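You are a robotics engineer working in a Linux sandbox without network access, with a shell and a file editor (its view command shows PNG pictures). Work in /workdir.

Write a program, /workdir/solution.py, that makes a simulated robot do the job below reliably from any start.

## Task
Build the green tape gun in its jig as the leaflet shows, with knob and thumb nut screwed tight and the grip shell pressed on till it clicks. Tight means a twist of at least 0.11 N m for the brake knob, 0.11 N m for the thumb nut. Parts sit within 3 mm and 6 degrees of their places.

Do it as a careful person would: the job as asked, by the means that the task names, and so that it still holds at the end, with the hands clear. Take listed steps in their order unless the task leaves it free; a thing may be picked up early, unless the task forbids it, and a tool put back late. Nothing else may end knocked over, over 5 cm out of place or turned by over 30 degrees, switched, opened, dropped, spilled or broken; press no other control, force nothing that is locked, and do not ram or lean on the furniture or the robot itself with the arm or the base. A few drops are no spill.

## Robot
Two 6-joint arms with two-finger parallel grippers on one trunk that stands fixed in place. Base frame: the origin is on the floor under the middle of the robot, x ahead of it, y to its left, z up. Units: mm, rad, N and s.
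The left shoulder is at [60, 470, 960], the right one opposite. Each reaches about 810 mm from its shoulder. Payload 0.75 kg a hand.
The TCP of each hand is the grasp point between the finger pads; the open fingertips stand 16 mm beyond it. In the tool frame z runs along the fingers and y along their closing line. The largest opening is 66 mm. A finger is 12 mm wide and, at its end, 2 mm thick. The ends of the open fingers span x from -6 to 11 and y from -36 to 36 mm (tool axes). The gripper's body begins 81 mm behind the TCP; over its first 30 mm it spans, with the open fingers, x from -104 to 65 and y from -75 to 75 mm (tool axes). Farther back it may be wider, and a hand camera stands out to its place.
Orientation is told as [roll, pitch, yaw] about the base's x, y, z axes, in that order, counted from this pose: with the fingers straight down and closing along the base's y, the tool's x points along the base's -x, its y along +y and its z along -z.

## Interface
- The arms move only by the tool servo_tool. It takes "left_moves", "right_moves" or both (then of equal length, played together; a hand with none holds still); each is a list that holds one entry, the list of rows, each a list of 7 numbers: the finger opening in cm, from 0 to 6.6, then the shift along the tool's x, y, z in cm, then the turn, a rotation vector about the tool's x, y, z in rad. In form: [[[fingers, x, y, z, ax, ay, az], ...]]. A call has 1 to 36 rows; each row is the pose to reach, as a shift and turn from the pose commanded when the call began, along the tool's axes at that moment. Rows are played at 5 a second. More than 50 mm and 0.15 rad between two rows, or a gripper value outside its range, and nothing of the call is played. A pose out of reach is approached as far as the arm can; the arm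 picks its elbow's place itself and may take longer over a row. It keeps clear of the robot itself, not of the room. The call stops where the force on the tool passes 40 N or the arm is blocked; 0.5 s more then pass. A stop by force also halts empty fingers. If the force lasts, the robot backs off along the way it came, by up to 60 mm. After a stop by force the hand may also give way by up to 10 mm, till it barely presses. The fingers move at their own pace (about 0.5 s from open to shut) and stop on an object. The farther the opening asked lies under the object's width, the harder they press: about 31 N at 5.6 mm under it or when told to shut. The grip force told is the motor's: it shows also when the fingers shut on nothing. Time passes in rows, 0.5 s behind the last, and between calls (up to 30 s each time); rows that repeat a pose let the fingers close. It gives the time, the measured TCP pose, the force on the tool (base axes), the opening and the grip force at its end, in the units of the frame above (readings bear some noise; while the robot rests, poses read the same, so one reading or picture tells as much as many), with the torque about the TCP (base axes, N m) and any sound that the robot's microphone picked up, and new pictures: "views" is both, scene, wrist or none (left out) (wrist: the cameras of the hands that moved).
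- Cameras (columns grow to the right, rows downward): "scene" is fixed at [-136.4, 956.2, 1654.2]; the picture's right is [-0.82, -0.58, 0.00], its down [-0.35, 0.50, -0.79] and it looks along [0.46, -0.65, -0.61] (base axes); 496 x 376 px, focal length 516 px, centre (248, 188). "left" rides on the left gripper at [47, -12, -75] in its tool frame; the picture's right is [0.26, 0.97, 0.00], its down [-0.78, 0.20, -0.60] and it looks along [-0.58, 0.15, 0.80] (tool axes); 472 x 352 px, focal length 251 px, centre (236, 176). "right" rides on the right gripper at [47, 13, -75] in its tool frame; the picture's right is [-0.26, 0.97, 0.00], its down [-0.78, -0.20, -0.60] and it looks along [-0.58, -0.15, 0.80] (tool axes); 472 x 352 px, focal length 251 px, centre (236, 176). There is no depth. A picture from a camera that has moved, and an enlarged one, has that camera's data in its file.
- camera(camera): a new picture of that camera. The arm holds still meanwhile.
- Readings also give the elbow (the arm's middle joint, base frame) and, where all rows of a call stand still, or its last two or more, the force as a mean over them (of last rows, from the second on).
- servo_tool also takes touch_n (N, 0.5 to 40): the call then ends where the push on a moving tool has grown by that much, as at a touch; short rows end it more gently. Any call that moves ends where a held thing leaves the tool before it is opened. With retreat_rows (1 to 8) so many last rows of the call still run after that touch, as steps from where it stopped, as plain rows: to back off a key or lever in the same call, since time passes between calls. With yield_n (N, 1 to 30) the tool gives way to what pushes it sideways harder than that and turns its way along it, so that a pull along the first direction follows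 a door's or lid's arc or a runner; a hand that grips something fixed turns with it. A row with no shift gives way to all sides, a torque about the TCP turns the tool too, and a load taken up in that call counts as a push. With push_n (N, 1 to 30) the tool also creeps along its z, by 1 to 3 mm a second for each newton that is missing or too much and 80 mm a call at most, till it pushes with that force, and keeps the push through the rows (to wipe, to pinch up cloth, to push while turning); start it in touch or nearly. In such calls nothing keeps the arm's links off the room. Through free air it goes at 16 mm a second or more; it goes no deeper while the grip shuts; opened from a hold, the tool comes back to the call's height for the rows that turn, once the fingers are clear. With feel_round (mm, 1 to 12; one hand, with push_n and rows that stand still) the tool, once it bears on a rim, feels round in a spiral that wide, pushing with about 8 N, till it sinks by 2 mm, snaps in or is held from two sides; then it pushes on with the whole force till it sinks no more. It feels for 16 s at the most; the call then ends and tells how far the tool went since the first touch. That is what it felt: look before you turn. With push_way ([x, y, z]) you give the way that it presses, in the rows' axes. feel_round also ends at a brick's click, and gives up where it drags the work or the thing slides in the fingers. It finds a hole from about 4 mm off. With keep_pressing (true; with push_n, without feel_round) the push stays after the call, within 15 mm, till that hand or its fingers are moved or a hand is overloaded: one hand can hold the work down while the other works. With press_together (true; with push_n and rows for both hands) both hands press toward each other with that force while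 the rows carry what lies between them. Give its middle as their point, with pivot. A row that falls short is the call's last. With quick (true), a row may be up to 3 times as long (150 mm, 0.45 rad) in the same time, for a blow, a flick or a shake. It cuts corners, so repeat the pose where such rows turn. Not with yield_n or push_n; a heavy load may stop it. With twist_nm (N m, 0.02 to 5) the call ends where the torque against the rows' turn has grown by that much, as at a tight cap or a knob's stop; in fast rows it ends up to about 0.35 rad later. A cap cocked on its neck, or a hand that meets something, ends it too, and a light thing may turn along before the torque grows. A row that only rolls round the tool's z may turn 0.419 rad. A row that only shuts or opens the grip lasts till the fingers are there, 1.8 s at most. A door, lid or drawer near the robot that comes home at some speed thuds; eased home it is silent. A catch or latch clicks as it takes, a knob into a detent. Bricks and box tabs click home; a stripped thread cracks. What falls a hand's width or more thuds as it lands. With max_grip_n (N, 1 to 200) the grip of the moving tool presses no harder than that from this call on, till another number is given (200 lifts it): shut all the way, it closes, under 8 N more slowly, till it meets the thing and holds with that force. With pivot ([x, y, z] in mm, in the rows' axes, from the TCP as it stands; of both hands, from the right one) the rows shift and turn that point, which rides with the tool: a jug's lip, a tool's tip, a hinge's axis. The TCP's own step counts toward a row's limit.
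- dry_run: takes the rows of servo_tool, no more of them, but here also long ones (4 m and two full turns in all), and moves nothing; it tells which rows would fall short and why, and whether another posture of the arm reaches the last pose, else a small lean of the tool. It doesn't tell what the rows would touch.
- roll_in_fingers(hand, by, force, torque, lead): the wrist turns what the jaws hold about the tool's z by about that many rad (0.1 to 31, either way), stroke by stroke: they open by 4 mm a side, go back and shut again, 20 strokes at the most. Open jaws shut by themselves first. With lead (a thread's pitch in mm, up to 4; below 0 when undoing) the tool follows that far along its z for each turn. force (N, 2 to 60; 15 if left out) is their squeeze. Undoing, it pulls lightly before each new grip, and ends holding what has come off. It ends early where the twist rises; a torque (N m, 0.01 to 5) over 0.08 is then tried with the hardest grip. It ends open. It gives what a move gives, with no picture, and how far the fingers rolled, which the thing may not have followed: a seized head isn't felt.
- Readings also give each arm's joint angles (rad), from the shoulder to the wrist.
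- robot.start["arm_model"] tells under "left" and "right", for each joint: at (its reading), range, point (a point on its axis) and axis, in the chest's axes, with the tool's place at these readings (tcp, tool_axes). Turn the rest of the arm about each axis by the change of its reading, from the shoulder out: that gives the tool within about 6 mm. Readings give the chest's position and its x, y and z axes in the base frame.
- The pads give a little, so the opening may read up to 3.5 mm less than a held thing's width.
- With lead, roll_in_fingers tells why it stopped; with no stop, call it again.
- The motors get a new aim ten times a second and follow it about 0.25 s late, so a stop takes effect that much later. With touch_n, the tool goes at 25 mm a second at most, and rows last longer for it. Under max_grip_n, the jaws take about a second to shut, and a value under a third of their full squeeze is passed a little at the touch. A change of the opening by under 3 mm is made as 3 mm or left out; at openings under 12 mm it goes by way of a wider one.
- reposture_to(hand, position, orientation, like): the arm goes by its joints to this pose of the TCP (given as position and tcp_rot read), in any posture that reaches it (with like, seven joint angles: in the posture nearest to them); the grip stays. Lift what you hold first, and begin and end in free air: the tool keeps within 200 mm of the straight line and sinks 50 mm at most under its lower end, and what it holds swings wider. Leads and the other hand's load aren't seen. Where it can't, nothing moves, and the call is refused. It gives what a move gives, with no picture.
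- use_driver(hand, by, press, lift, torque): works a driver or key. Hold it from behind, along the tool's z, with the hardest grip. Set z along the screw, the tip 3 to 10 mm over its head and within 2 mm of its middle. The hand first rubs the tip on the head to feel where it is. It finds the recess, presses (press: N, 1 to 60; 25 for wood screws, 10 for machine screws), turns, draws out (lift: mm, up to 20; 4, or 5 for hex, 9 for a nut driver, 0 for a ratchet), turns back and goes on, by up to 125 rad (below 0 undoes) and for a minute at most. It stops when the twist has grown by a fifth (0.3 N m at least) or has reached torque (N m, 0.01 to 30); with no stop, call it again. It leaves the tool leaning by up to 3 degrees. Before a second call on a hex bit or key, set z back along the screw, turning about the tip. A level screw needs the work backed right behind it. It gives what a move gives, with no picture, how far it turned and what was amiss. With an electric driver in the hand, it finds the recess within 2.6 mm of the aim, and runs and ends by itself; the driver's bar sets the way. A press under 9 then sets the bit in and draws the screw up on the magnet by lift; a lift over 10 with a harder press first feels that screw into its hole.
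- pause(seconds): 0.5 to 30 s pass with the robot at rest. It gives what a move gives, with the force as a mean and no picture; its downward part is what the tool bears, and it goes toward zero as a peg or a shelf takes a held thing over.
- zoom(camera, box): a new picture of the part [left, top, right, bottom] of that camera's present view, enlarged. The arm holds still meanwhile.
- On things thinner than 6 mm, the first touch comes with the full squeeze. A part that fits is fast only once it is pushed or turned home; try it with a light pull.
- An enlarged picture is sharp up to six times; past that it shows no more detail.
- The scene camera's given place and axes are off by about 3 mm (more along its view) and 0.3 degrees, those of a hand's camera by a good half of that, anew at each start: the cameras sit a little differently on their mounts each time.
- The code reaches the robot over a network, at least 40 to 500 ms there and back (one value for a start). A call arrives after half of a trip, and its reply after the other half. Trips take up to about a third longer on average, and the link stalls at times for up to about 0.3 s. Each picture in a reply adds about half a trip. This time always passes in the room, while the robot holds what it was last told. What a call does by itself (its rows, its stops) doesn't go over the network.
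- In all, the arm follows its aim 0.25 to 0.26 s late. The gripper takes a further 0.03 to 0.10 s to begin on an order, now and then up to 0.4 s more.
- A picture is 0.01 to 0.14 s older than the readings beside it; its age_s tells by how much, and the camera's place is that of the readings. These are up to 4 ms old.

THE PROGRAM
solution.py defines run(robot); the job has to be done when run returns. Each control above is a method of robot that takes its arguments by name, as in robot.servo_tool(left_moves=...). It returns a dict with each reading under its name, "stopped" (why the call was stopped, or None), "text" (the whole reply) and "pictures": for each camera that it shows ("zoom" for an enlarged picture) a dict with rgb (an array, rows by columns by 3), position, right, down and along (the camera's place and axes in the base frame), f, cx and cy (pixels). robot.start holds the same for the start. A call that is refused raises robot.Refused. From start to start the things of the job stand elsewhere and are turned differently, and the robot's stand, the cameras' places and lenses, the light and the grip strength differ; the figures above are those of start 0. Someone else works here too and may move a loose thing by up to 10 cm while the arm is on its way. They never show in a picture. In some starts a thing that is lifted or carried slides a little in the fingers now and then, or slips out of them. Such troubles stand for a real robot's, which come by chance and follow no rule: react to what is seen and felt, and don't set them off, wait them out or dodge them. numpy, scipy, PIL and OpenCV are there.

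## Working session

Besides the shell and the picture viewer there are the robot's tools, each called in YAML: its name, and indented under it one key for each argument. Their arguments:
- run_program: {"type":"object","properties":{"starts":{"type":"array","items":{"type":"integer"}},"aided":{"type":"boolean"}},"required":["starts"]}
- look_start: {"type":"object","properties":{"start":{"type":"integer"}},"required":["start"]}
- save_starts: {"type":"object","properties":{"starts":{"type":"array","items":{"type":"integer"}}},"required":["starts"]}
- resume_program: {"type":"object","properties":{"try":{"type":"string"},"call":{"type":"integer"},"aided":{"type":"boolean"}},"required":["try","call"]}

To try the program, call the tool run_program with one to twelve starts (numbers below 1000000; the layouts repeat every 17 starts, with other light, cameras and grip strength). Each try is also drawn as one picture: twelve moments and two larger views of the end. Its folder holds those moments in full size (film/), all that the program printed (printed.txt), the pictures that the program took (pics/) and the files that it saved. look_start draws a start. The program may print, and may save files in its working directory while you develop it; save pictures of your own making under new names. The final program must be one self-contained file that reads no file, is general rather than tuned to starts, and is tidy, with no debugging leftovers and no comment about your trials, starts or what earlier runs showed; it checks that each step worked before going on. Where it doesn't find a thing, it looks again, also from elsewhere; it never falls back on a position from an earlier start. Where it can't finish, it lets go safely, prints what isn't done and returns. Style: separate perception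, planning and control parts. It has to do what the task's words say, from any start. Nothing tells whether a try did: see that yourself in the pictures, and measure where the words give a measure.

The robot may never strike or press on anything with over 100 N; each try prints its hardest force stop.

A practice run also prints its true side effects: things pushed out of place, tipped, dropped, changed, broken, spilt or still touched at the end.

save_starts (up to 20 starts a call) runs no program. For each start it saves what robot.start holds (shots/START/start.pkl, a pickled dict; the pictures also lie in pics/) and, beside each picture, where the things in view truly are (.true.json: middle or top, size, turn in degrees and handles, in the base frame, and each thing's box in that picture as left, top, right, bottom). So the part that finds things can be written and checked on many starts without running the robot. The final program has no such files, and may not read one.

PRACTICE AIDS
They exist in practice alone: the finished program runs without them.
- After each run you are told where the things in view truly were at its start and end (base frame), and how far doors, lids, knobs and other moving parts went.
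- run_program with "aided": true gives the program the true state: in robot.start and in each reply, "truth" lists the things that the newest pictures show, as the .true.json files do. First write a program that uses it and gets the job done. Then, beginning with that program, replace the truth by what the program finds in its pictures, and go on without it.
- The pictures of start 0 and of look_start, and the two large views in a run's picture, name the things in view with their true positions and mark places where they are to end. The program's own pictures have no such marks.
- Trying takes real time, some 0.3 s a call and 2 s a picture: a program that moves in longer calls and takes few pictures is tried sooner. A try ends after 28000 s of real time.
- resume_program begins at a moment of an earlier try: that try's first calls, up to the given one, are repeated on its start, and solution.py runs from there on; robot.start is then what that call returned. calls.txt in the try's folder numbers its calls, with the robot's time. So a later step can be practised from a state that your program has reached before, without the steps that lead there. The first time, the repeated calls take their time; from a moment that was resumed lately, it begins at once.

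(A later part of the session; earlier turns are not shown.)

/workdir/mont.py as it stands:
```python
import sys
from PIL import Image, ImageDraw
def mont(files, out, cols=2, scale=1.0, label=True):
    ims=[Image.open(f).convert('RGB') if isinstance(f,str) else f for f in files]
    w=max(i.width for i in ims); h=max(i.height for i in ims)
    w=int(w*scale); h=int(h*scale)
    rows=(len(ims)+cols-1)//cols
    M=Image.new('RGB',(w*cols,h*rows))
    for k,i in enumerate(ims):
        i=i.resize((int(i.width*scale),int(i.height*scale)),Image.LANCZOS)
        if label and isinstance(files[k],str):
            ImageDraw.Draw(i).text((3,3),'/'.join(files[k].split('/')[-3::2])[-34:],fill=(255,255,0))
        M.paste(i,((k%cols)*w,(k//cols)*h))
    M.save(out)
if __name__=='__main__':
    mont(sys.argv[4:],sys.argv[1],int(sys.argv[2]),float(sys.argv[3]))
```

```bash
cd /workdir; grep -v "^== check\|found" runs/024_start44/trace.txt | cut -c1-150 | head -75
```

```text
[31 81s] seen shell v1 sup 0.83 sc 8.9 [ -53.3 -363.4    1.9] tilt 29 ([-53, -363, 1], 32, -1) n2
[42 100s] at grasp shell right [ 1.1 -0.6  0.8] 4.2 1.4
[44 102s] shut shell 32.5 33
[46 104s] held shell v2 sup 0.80 sc 6.9 [ -57.1 -363.9   39.6] tilt 28 ([-58, -364, 40], 32, -1) n1 in [ 2.5  0.1 14.9] w 32.5
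[46 104s] move shell right set down
[52 123s] unregistered left [0. 0.] [-248.   -23.4  103.7]
[52 123s] held shell v3 sup 0.68 sc 5.3 [-105.4 -167.5   39. ] tilt 2 ([-105, -166, 39], 4, -90) n3 in [ 2.4  0.5 15.2] w 32.5
[61 149s] seen shell v4 sup 0.70 sc 4.9 [-102.1 -163.     5.7] tilt 1 ([-103, -166, 7], 0, -90) n2
[66 160s] at grasp shell right [-0.6  0.7 -1.3] 3.5 0.9
[68 162s] shut shell 32.5 33
[71 164s] held shell v5 sup 0.67 sc 3.1 [-101.9 -165.    45.2] tilt 0 ([-103, -167, 45], 1, -89) n2 in [-19.8   0.5  34.5] w 32.5
[71 164s] move shell right seat
[77 178s] held shell v6 sup 0.65 sc 4.6 [ 42.2 -75.5  45.3] tilt 6 ([41, -75, 45], 7, -90) n3 in [-20.5  -1.2  32.3] w 32.5
[77 178s] line up shell [-2.2  2.9 -0.2] 1.8
[84 187s] held shell v7 sup 0.67 sc 4.4 [ 39.5 -71.9  46.1] tilt 6 ([38, -72, 45], 8, -90) n3 in [-19.3  -0.8  30.1] w 32.5
[84 187s] line up shell [ 0.8 -0.9 -1. ] 1.4
[86 193s] lower shell 0 [1.2 0.6 5.4] [-3.4 -3.9  5.6]
[89 199s] lower shell 3 [1.2 0.2 5.4] [-8.4 -4.3  3. ]
[90 200s] lower shell 6 [ 1.6 -0.3  4.6] [-1.9 -2.2  6.6]
[91 202s] lower shell 9 [ 1.6 -0.4  4. ] [ 2.3  1.6 10.5]
[95 203s] held shell v8 sup 0.60 sc 4.2 [ 42.6 -73.5  42.2] tilt 8 ([41, -73, 42], 6, -92) n3 in [-19.5  -0.2  30.6] w 32.5
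   <96 servo_tool> the right tool went since the first touch: [-4.5, -3.9, -3.9]
[99 223s] held shell v9 sup 0.61 sc 4.2 [ 41.4 -75.3  41. ] tilt 9 ([40, -75, 41], 8, -92) n3 in [-20.   -0.5  30.5] w 32.5
!! shell: it did not go onto its post
[101 228s] move shell right seat
[108 242s] held shell v10 sup 0.64 sc 4.8 [ 41.2 -73.   44.5] tilt 5 ([41, -73, 44], 6, -90) n3 in [-19.7  -0.4  30.1] w 32.5
[108 242s] line up shell [-0.9 -1.3  0.5] 2.8
[113 248s] held shell v11 sup 0.67 sc 4.7 [ 40.8 -73.9  45.5] tilt 6 ([40, -74, 45], 8, -91) n3 in [-19.3  -0.1  28.8] w 32.5
[113 248s] line up shell [-0.6 -0.3 -0.5] 0.7
[118 259s] lower shell 0 [1.1 0.9 5.5] [-8.3 -4.   6.8]
[121 265s] lower shell 3 [-0.5  1.2  5.4] [-8.2 -4.2  4.8]
[122 266s] lower shell 6 [0.  0.4 4.5] [-2.2 -0.7  8.1]
[123 268s] lower shell 9 [0.2 0.3 4.3] [ 3.5  2.4 10.3]
[127 269s] held shell v12 sup 0.61 sc 4.5 [ 41.4 -74.4  40.9] tilt 7 ([40, -74, 41], 6, -93) n3 in [-19.3  -0.4  28.9] w 32.5
   <128 servo_tool> the right tool went since the first touch: [0.7, -0.6, -1.5]
[131 289s] held shell v13 sup 0.58 sc 4.5 [ 42.9 -73.7  40.9] tilt 8 ([41, -74, 41], 7, -92) n3 in [-19.7  -0.4  29.8] w 32.5
!! shell: it did not go onto its post
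[133 293s] move shell right seat
[140 308s] held shell v14 sup 0.58 sc 4.1 [ 40.2 -74.2  42.4] tilt 7 ([39, -74, 42], 6, -90) n3 in [-20.7  -0.6  29.5] w 32.5
[140 308s] line up shell [0.3 1.2 2.7] 1.4
[145 319s] lower shell 0 [-0.9  0.8  2.8] [-5.2 -4.6  5.7]
[148 325s] lower shell 3 [-0.7  0.9  3. ] [-6.4 -3.8  3.1]
[149 326s] lower shell 6 [ 0.6 -0.1  2.1] [6.5 3.  9.2]
[151 329s] lower shell 9 [ 0.6 -0.   2.1] [ 1.7  0.1 13.1]
[155 330s] held shell v15 sup 0.60 sc 4.3 [ 42.9 -72.8  41.6] tilt 7 ([41, -73, 42], 5, -93) n3 in [-20.7  -0.3  29.6] w 32.5
   <156 servo_tool> the right tool went since the first touch: [-0.4, -0.6, -2.6]
[159 350s] held shell v16 sup 0.61 sc 4.0 [ 44.8 -72.4  40.1] tilt 7 ([43, -72, 40], 6, -95) n3 in [-20.5  -0.8  29.3] w 32.5
!! shell: it did not go onto its post
[161 354s] move shell right seat
[168 367s] held shell v17 sup 0.57 sc 4.3 [ 39.2 -74.6  41.4] tilt 6 ([38, -74, 41], 5, -89) n3 in [-21.   -0.9  29. ] w 32.5
[168 367s] line up shell [1.7 2.  3.6] 2.3
[175 377s] held shell v18 sup 0.67 sc 5.1 [ 40.8 -73.   46.1] tilt 5 ([40, -73, 46], 6, -91) n3 in [-21.1  -0.2  29.1] w 32.5
[175 377s] line up shell [-0.2  0.5 -1. ] 2.0
[182 387s] held shell v19 sup 0.62 sc 4.9 [ 39.1 -73.7  41. ] tilt 6 ([38, -74, 41], 8, -91) n3 in [-21.4  -0.5  28.4] w 32.5
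[182 387s] line up shell [1.8 1.2 4.1] 0.9
[186 396s] lower shell 0 [1.  0.6 5. ] [-3.2 -3.   6.2]
[189 402s] lower shell 3 [1.2 1.1 4.4] [-7.2 -3.9  2. ]
[190 404s] lower shell 6 [1.9 0.3 3.5] [-4.5 -2.9  9.5]
[191 405s] lower shell 9 [2.1 0.  3.3] [-4.5 -2.4 13.1]
[195 406s] held shell v20 sup 0.57 sc 5.1 [ 43.7 -72.2  41. ] tilt 7 ([43, -72, 41], 7, -93) n3 in [-21.4  -0.5  28.6] w 32.5
   <196 servo_tool> the right tool went since the first touch: [-3.8, -3.2, -0.3]
[199 426s] held shell v21 sup 0.60 sc 5.1 [ 40.8 -75.   41.5] tilt 8 ([40, -75, 41], 9, -92) n3 in [-21.8  -0.7  27.5] w 32.5
!! shell: it did not go onto its post
[201 430s] move shell right seat
[208 443s] held shell v22 sup 0.63 sc 4.7 [ 40.1 -74.   42.2] tilt 7 ([39, -74, 42], 8, -90) n3 in [-21.8  -0.7  27.7] w 32.5
[208 443s] line up shell [ 0.  -0.1  2.8] 1.3
[213 454s] lower shell 0 [-1.   0.6  3. ] [-2.3 -1.7  6.1]
[216 460s] lower shell 3 [-1.9  0.5  3. ] [-7.6 -3.4  2.7]
[217 461s] lower shell 6 [-1.9 -0.5  2.7] [5.4 2.7 9.1]
[218 463s] lower shell 9 [-1.7 -0.6  2.7] [ 8.4  7.1 10.9]
[222 464s] held shell v23 sup 0.62 sc 4.5 [ 39.1 -74.5  41.1] tilt 5 ([38, -74, 41], 7, -93) n3 in [-21.4  -0.5  27.7] w 32.5
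   <223 servo_tool> the right tool went since the first touch: [-2.2, -2.2, -1.0]
[226 484s] held shell v24 sup 0.61 sc 4.4 [ 37.4 -74.7  41.5] tilt 8 ([37, -75, 41], 10, -90) n3 in [-21.5  -0.4  27.4] w 32.5
!! shell: it did not go onto its post
[228 488s] move shell right seat
```

```bash
cd /workdir/runs/024_start44; python3 ../../mont.py /tmp/m.png 3 1.0 v007[abc]* v008[abc]* v012[abc]*; sed -n '/^\[228/,$p' trace.txt | cut -c1-150 | head -44
```

```text
[228 488s] move shell right seat
[235 503s] held shell v25 sup 0.63 sc 4.7 [ 40.8 -74.3  41.1] tilt 7 ([39, -74, 41], 9, -90) n3 in [-21.5  -0.3  25.9] w 32.5
[235 503s] line up shell [-1.3  0.7  3.9] 1.5
[240 514s] lower shell 0 [0.4 1.5 4.7] [-1.2 -1.7  5.7]
[243 520s] lower shell 3 [0.7 1.3 4. ] [-7.  -5.3  4.6]
[244 521s] lower shell 6 [1.  0.7 3.5] [-5.9 -2.7  6.3]
[245 523s] lower shell 9 [1.  0.5 3.1] [-1.9  0.2  9.3]
[249 524s] held shell v26 sup 0.56 sc 4.2 [ 41.5 -73.4  40.6] tilt 8 ([40, -73, 41], 7, -93) n3 in [-21.9  -0.4  27. ] w 32.5
   <250 servo_tool> the right tool went since the first touch: [-1.7, -1.8, -1.0]
[253 544s] held shell v27 sup 0.61 sc 4.8 [ 39.8 -74.6  41.5] tilt 8 ([39, -74, 41], 10, -90) n3 in [-22.2  -0.9  26.8] w 32.5
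!! shell: it did not go onto its post
[255 548s] move shell right seat
[262 562s] held shell v28 sup 0.63 sc 5.7 [ 40.  -73.9  41.5] tilt 7 ([39, -74, 41], 9, -90) n3 in [-22.4  -0.5  25.8] w 32.5
[262 562s] line up shell [0.2 0.5 3.6] 0.7
[267 573s] lower shell 0 [ 0.8 -0.8  3.7] [ 2.3 -0.6  4.4]
[270 579s] lower shell 3 [-0.8 -1.3  3.6] [-8.  -4.5  3.2]
[271 581s] lower shell 6 [-0.6 -2.   3.4] [5.3 4.9 7.6]
[272 582s] lower shell 9 [-0.8 -2.2  3.6] [ 3.4  3.7 10.3]
[276 583s] held shell v29 sup 0.59 sc 4.9 [ 40.2 -75.6  40.7] tilt 9 ([39, -76, 41], 7, -92) n3 in [-22.3  -0.4  25.9] w 32.5
   <277 servo_tool> the right tool went since the first touch: [-3.7, -2.8, 0.4]
[280 605s] held shell v30 sup 0.58 sc 5.4 [ 38.7 -76.4  42.7] tilt 11 ([38, -76, 43], 11, -91) n3 in [-22.1  -0.7  25.7] w 32.5
!! shell: it did not go onto its post
[282 610s] move shell right seat
[287 624s] unregistered right [0. 0.] [  21.8 -188.4   91.3]
[289 624s] far left [15.2  0.4] [-101.    61.   158.7]
[289 624s] held shell v31 sup 0.45 sc 3.9 [ 29.7 -60.4  42.6] tilt 1 ([31, -62, 41], 6, -89) n3 in [-22.3  -0.6  24.8] w 32.5
[291 631s] unregistered right [0. 0.] [  11.8 -177.1   91.3]
[293 631s] far left [18.9  0.7] [-216.2  -58.2  123.3]
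[293 631s] held shell v32 sup 0.50 sc 1.8 [ 28.3 -43.4  37.7] tilt 177 ([24, -43, 40], 6, -89) n3 in [-22.3  -0.6  24.8] w 32.5
[293 631s] line up shell [ 13.1 -31.4   7.4] 175.3
!! shell: it has shifted in the fingers
[293 631s] move shell right hand over
[301 669s] far left [1.2 1.5] [-15.6 157.7 270. ]
[301 669s] offered shell v33 sup 0.65 sc 4.8 [-65.3  19.1 220.7] tilt 76 ([-65, 21, 221], 76, -147) n2 in [-42.8   4.6  42.3] w 32.5
[301 669s] at grasp shell left [ 11.7 -72.3  -0.3]
[306 682s] unregistered right [0. 0.] [-133.5  -76.   182.4]
[306 682s] held shell v34 sup 0.67 sc 0.9 [-82.   81.2 215.8] tilt 55 ([-64, 21, 222], 75, -147) n1 in [-43.5   4.4  38.1] w 32.5
!! shell: the other hand could not take it over
[306 682s] move shell right hand over
[312 706s] offered shell v35 sup 0.46 sc -0.9 [-85.4  52.7 151.6] tilt 144 ([-96, 19, 189], 20, -86) n2 in [ 0.2  1.7 85.4] w 32.5
[312 706s] at grasp shell left [ 11.7 -16.  -46.9]
[317 715s] held shell v36 sup 0.64 sc 1.4 [-83.3  48.1 134.9] tilt 32 ([-96, 19, 190], 20, -86) n2 in [ 0.2  1.7 85.4] w 32.5
!! shell: the other hand could not take it over
[317 715s] move shell right hand over
```

View /tmp/m.png

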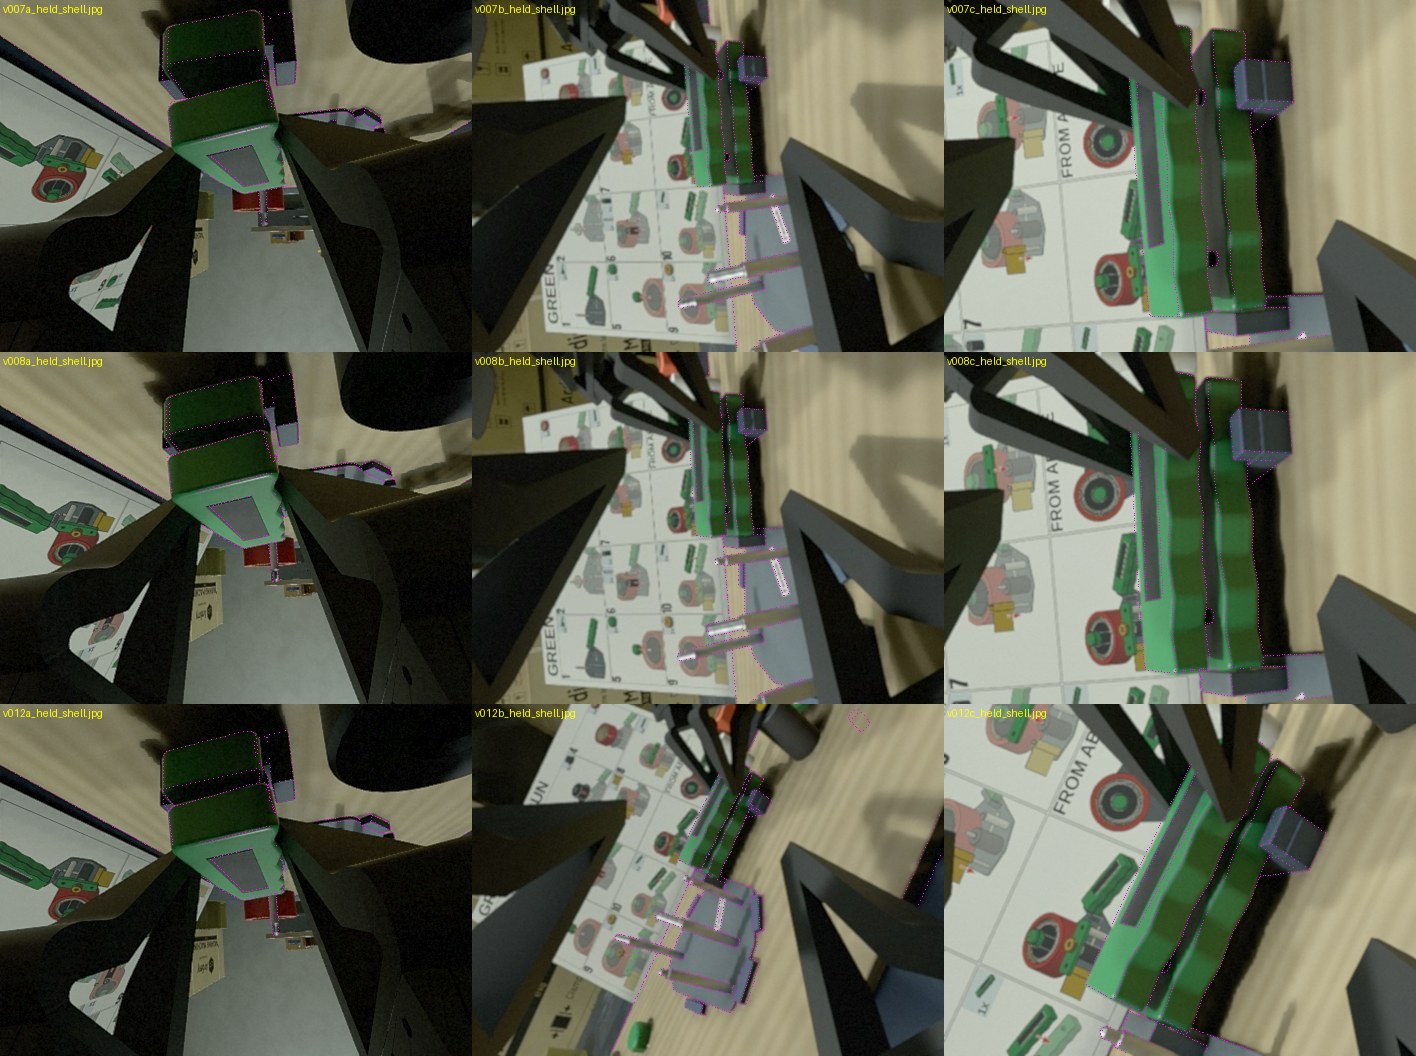

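```bash
cd /workdir/runs/024_start44; python3 ../../mont.py /tmp/m.png 3 1.0 v030[ab]* v031[ab]* v032[ab]*; sed -n 281,294p calls.txt | tr '\n' ';'
```

```text
281 608.5 s reposture_to;282 609.9 s servo_tool;283 614.4 s servo_tool;284 616.5 s servo_tool;285 618.3 s servo_tool;286 624.1 s servo_tool;287 624.2 s camera;288 625.2 s camera;289 625.3 s zoom;290 631.2 s servo_tool;291 631.3 s camera;292 632.0 s camera;293 632.2 s zoom;294 647.0 s servo_tool;
```

View /tmp/m.png

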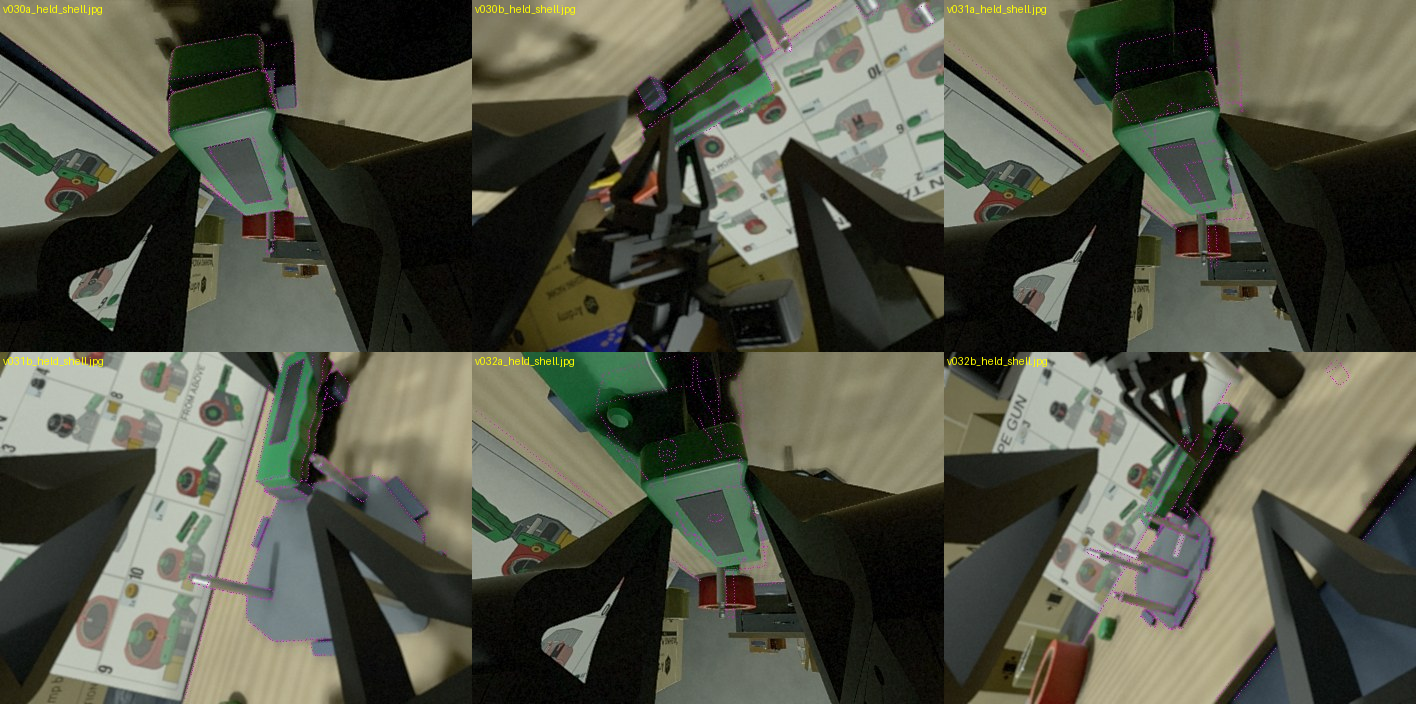

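```bash
cd /workdir; for s in 35 39 48; do echo "--- $s"; grep -v "^== check\|found\|unreg" runs/024_start$s/trace.txt | cut -c1-130 | head -22; done;  echo; grep -v "^== check\|found\|unreg" runs/024_start41/trace.txt | cut -c1-140 | head -64
```

```text
--- 35
[31 80s] seen shell v1 sup 0.73 sc 7.3 [ 134.8 -308.5    7.7] tilt 25 ([137, -310, 5], 25, 102) n2
[34 102s] seen shell v2 sup 0.74 sc 5.4 [ 138.9 -309.3    4.3] tilt 159 ([137, -310, 5], 25, 102) n2
[37 114s] seen shell v3 sup 0.71 sc 5.0 [ 139.  -309.2    3.7] tilt 158 ([137, -310, 5], 25, 102) n2
[40 122s] shoved shell [24.5  5.1  0. ] [-0.6 -1.4 -1.2] [-5.8 -1.7  0.8]
[45 126s] seen shell v4 sup 0.79 sc 9.0 [ 152.4 -308.9   -5.7] tilt 1 ([154, -309, -7], 0, 88) n2
[48 135s] seen shell v5 sup 0.75 sc 9.6 [ 152.2 -309.6   -5.3] tilt 1 ([154, -309, -7], 0, 88) n2
[52 145s] shoved shell [ 1.9 50.   0. ] [ 0.2  1.5 -1. ] [-6.2 -0.8  1.6]
[57 150s] seen shell v6 sup 0.75 sc 8.0 [ 154.  -259.7   -5.1] tilt 1 ([156, -259, -7], 0, 88) n2
[60 156s] seen shell v7 sup 0.76 sc 9.7 [ 153.7 -259.6   -4.8] tilt 0 ([156, -259, -7], 0, 88) n2
[63 164s] shoved shell [ 3.3 49.9  0. ] [ 0.1  2.2 -1.7] [-7.7 -2.   1.8]
[68 168s] seen shell v8 sup 0.74 sc 8.6 [ 154.4 -209.7   -4.4] tilt 1 ([157, -210, -7], 0, 90) n2
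[71 175s] seen shell v9 sup 0.75 sc 8.7 [ 155.6 -209.7   -5.5] tilt 0 ([157, -210, -7], 0, 90) n2
[75 185s] shoved shell [ 1.1 50.   0. ] [ 0.   1.6 -0.6] [-6.3 -2.2  1.7]
[80 190s] seen shell v10 sup 0.71 sc 6.8 [ 153.1 -158.5   -5.3] tilt 0 ([155, -159, -7], 0, 95) n2
[83 198s] seen shell v11 sup 0.73 sc 7.3 [ 153.2 -159.    -5.6] tilt 1 ([155, -159, -7], 0, 95) n2
[89 211s] shoved shell [-3.2 49.9  0. ] [1.  1.1 0.5] [-8.  -2.5  1.6]
[94 216s] seen shell v12 sup 0.72 sc 5.3 [ 150.9 -106.1   -6. ] tilt 0 ([152, -106, -7], 0, 96) n2
[97 221s] seen shell v13 sup 0.76 sc 8.5 [ 149.3 -106.3   -4.8] tilt 1 ([152, -106, -7], 0, 96) n2
[100 228s] shoved shell [-2.2 24.9  0. ] [-1.2  1.4 -2.2] [-7.1 -4.1  1.1]
[105 232s] seen shell v14 sup 0.76 sc 8.6 [148.8 -80.1  -5. ] tilt 1 ([151, -80, -7], 0, 95) n2
[108 237s] seen shell v15 sup 0.74 sc 7.4 [150.  -80.   -5.7] tilt 1 ([151, -80, -7], 0, 95) n2
[122 262s] shoved shell [-1.7 24.9  0. ] [-1.2 -1.1 -2.8] [-4.2 -1.7  1.8]
--- 39
[31 86s] seen shell v1 sup 0.77 sc 8.5 [ 140.2 -291.5    5.2] tilt 26 ([141, -292, 3], 26, -84) n2
[34 95s] shoved shell [49.8  4.9  0. ] [ 0.8 -0.6 -1.2] [-8.3 -3.4  1.6]
[39 100s] seen shell v2 sup 0.69 sc 8.6 [ 155.8 -292.4   -5.7] tilt 2 ([155, -292, -7], 0, -93) n2
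[42 117s] seen shell v3 sup 0.67 sc 6.6 [ 156.7 -290.9   -7.1] tilt 1 ([155, -292, -7], 0, -93) n2
[45 127s] shoved shell [ 2.3 49.9  0. ] [-1.4  0.6 -0.8] [-4.7 -2.3  1. ]
[50 133s] seen shell v4 sup 0.71 sc 4.7 [ 149.2 -238.2   -1.1] tilt 5 ([153, -236, -7], 0, -85) n2
[54 148s] seen shell v5 sup 0.71 sc 9.1 [ 154.1 -236.7   -6.7] tilt 1 ([153, -236, -7], 0, -85) n2
!! shell: no hand can take it as it seems to lie
!! shell: no hand can take it as it seems to lie
!! shell: no hand can take it as it seems to lie
!! shell: no hand can take it as it seems to lie
!! shell: no hand can take it as it seems to lie
[188 498s] seen shell v6 sup 0.74 sc 8.4 [ 154.2 -236.4   -4.1] tilt 0 ([153, -236, -7], 0, -85) n2
[191 506s] seen shell v7 sup 0.82 sc 6.6 [ 153.4 -236.    -2.8] tilt 8 ([153, -236, -7], 0, -85) n2
!! shell: no hand can take it as it seems to lie
!! LEFT ['shell'] calls 191 cpu 168
--- 48
[31 90s] seen shell v1 sup 0.82 sc 6.3 [ 141.9 -337.5    4.9] tilt 29 ([145, -338, 1], 33, -102) n2
[34 100s] shoved shell [ 48.8 -10.8   0. ] [-0.3  0.5 -1.4] [-7.4 -1.7  1.1]
[39 105s] seen shell v2 sup 0.72 sc 8.4 [ 154.9 -344.5   -4.8] tilt 2 ([156, -345, -7], 0, -116) n2
[42 116s] seen shell v3 sup 0.77 sc 7.5 [ 158.1 -344.6   -7.2] tilt 0 ([156, -345, -7], 0, -116) n2
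[44 121s] at grasp shell right [-0.7 -0.2 -1. ] 4.4 0.9
[46 124s] shut shell 32.5 33
[48 126s] held shell v4 sup 0.80 sc 6.5 [ 154.5 -346.3   29.2] tilt 8 ([154, -345, 29], 1, -115) n1 in [26.1 -0.5 33.9] w 32.5
[48 126s] move shell right seat
[55 141s] held shell v5 sup 0.66 sc 5.7 [ 43.9 -72.   44.9] tilt 8 ([43, -72, 44], 8, -90) n3 in [25.  -0.6 32.7] w 32.5
[55 141s] line up shell [-3.2 -1.   0.2] 7.7
[59 146s] held shell v6 sup 0.61 sc 5.3 [ 43.5 -72.6  47.7] tilt 1 ([43, -73, 47], 1, -90) n3 in [25.   0.1 32.5] w 32.5
[59 146s] line up shell [-2.  -0.5 -2.6] 1.0
[64 160s] lower shell 0 [-0.1 -0.4  3. ] [-5.7 -3.3  1.1]
[67 163s] lower shell 3 [-0.1 -1.   5.5] [-6.9 -3.4  0. ]
[68 165s] lower shell 6 [-1.  -1.9  4.2] [-4.  -0.4  1.9]
[69 167s] lower shell 9 [-2.2 -2.4  3.6] [-2.1  1.2  3. ]
[73 168s] held shell v7 sup 0.64 sc 5.1 [ 41.5 -74.5  47.9] tilt 1 ([41, -75, 47], 1, -90) n3 in [25.1  0.2 32.4] w 32.5
   <74 servo_tool> right hand out of reach, approached as far as the arm can: row 6 (row 6: joint 2 at its end (1 is at the should
[77 190s] held shell v8 sup 0.62 sc 5.2 [ 39.9 -74.2  38.1] tilt 2 ([39, -75, 38], 3, -91) n3 in [25.8  0.3 31.6] w 32.5
[79 196s] lower shell 0 [0.3 0.3 1.7] [-7.2 -4.5  1.5]
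[87 202s] seen shell v9 sup 0.59 sc 5.7 [ 41.1 -73.2  36.7] tilt 1 ([40, -74, 37], 0, -91) n4
[94 227s] touch shell [0.8 2.2 4.9] [-2.  -2.6  0.2]

[31 84s] seen shell v1 sup 0.85 sc 4.1 [  74.9 -368.2    6.9] tilt 90 ([80, -369, 3], 90, -1) n2
[34 90s] seen shell v2 sup 0.84 sc 4.5 [  74.5 -368.1    7. ] tilt 90 ([80, -369, 3], 90, -1) n2
[37 96s] at grasp shell right [ 0.6  1.2 -0.2] 2.0 1.0
[39 98s] shut shell 14.1 14.2
[41 100s] held shell v3 sup 0.78 sc 3.3 [  73.1 -369.5   43.1] tilt 90 ([78, -369, 42], 90, -1) n1 in [ 3.2  1.3 16.4] w 14.1
[41 100s] move shell right hand over
[47 126s] offered shell v4 sup 0.76 sc 7.6 [-69.9  68.1 199.2] tilt 9 ([-70, 68, 199], 9, 127) n2 in [ 4.4  0.3 19. ] w 14.1
[47 126s] at grasp shell left [ 52.8 -59.1 -32.1]
[51 134s] held shell v5 sup 0.76 sc 1.9 [-70.4  66.5 201.5] tilt 9 ([-70, 69, 200], 9, 127) n1 in [-2.   1.5 23.2] w 14.1
!! shell: the other hand could not take it over
[51 134s] move shell right hand over
[56 152s] offered shell v6 sup 0.67 sc 4.0 [-77.8 141.1 187.8] tilt 18 ([-79, 141, 187], 18, 151) n2 in [-1.7  0.5 20.9] w 14.1
[69 177s] at grasp shell left [-0.1  1.1 -0.5]
[71 179s] shut shell 32.6 33
[76 183s] held shell v7 sup 0.71 sc 3.7 [-79.  140.5 188.5] tilt 18 ([-80, 140, 187], 18, 151) n3 in [-14.2  -0.3  35.8] w 32.6
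[78 193s] move shell left set down
[84 208s] held shell v8 sup 0.67 sc 5.7 [-54.8 -52.   39.8] tilt 0 ([-54, -52, 39], 1, 150) n3 in [-14.   -1.   35.2] w 32.6
[92 232s] seen shell v9 sup 0.80 sc 9.1 [-52.8 -54.6   7.2] tilt 0 ([-53, -54, 7], 0, 150) n2
[101 248s] at grasp shell right [ 0.1 -1.4 -0.2] 1.9 0.0
[103 250s] shut shell 32.2 33
[105 252s] held shell v10 sup 0.77 sc 7.0 [-52.4 -54.7  43.8] tilt 3 ([-53, -54, 44], 1, 149) n1 in [ 3.1  2.7 14.1] w 32.2
[105 252s] move shell right seat
[113 279s] held shell v11 sup 0.67 sc 6.1 [ 43.9 -73.4  46.3] tilt 4 ([43, -74, 46], 4, -90) n3 in [ 3.6  0.3 13.8] w 32.2
[113 279s] line up shell [-2.8  0.3 -1.2] 3.7
[120 289s] held shell v12 sup 0.64 sc 5.4 [ 42.9 -72.9  43.9] tilt 1 ([42, -73, 44], 1, -90) n3 in [ 4.   0.8 12.8] w 32.2
[120 289s] line up shell [-1.5 -0.2  1.2] 0.7
[125 300s] lower shell 0 [0.4 0.2 1.2] [-3.7 -1.   3.6]
[128 300s] held shell v13 sup 0.70 sc 5.6 [ 41.9 -73.1  37.4] tilt 1 ([41, -73, 37], 1, -90) n3 in [ 4.   0.8 13. ] w 32.2
[129 303s] lower shell 0 [0.4 0.2 2. ] [-0.7  0.2  1.4]
[137 308s] seen shell v14 sup 0.64 sc 6.9 [ 44.9 -72.7  39.4] tilt 4 ([44, -73, 39], 4, -92) n4
!! shell: it is not on its post
[141 319s] seen shell v15 sup 0.81 sc 8.0 [ 44.8 -73.   39.6] tilt 10 ([44, -73, 39], 4, -92) n2
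[152 338s] at grasp shell right [ 1.2  0.2 -0.3] 3.2 0.3
[154 341s] shut shell 33.7 33
[156 343s] held shell v16 sup 0.79 sc 7.3 [ 40.9 -73.6  72.9] tilt 8 ([40, -73, 75], 0, -90) n1 in [15.7  1.8 23.3] w 33.7
[156 343s] move shell right seat
[162 352s] held shell v17 sup 0.66 sc 6.9 [ 40.3 -73.6  42.5] tilt 6 ([39, -74, 42], 7, -89) n3 in [12.8 -0.4 27.3] w 33.7
[162 352s] line up shell [0.7 0.8 2.6] 5.8
[166 356s] held shell v18 sup 0.66 sc 6.4 [ 40.9 -73.8  47.2] tilt 1 ([40, -74, 47], 1, -90) n3 in [14.1  0.5 26.1] w 33.7
[166 356s] line up shell [ 0.6  0.7 -2.1] 1.0
[169 363s] lower shell 0 [1.1 0.7 1.8] [-8.4 -3.2  3.4]
[172 363s] held shell v19 sup 0.64 sc 6.3 [ 42.8 -72.3  37.3] tilt 1 ([42, -73, 37], 0, -90) n3 in [14.3  0.6 26. ] w 33.3
[173 367s] lower shell 0 [1.6 0.9 2.1] [-9.9 -3.2  3.2]
[181 372s] seen shell v20 sup 0.65 sc 6.3 [ 42.7 -72.6  37.2] tilt 2 ([42, -72, 37], 0, -90) n4
[187 392s] touch shell [0.1 1.4 3.2] [0.  0.5 1.4]
[188 394s] pushed shell 6 [-0.2  1.3  2.9] [ 3.8  1.2 10.6]
[189 395s] pushed shell 10 [-0.5  1.   2.5] [ 4.1  2.1 15. ]
[190 397s] pushed shell 14 [-0.7  0.9  2.4] [ 6.5  4.2 17.6]
[191 398s] pushed shell 18 [-1.1  0.3  2.4] [ 5.3  3.7 18.8]
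   <192 servo_tool> heard: snap
[192 400s] pushed shell 22 [-1.4 -0.   1.3] [ 8.4  5.5 20.9]
!! LEFT [] calls 196 cpu 104
```

```bash
cd /workdir; ls; wc -l src/*.py; cat build.py; cat solution.py
```

```text
__pycache__
build.py
dev
kin0.py
mont.py
odd.py
pics
runs
shots
solution.py
src
start0
tmp
tr.sh
    19 src/00_header.py
   174 src/10_geometry.py
   159 src/20_shapes.py
   145 src/25_models.py
   347 src/30_fit.py
   300 src/35_search.py
    98 src/37_measure.py
    95 src/40_calibration.py
   152 src/45_scene.py
   523 src/50_planning.py
   210 src/60_control.py
   546 src/80_job.py
  2768 total
import glob,sys
def code(): return ''.join(open(f).read().rstrip()+'\n\n\n' for f in sorted(glob.glob('/workdir/src/*.py'))).rstrip()+'\n'
if __name__=='__main__':
    open(sys.argv[1] if len(sys.argv)>1 else '/workdir/dev/sol.py','w').write(code())
import sys
sys.path.insert(0,'/workdir/dev')
from drive import *
import re
ONLY={0:['shell'],1:['shell'],5:['shell'],7:['shell'],10:['shell'],14:['shell'],15:['wiper'],4:['shell']}
def run(robot):
    start=int(re.search(r'start(\d+)',os.getcwd()).group(1))
    go(robot,only=ONLY[start%17],limit=16)
```

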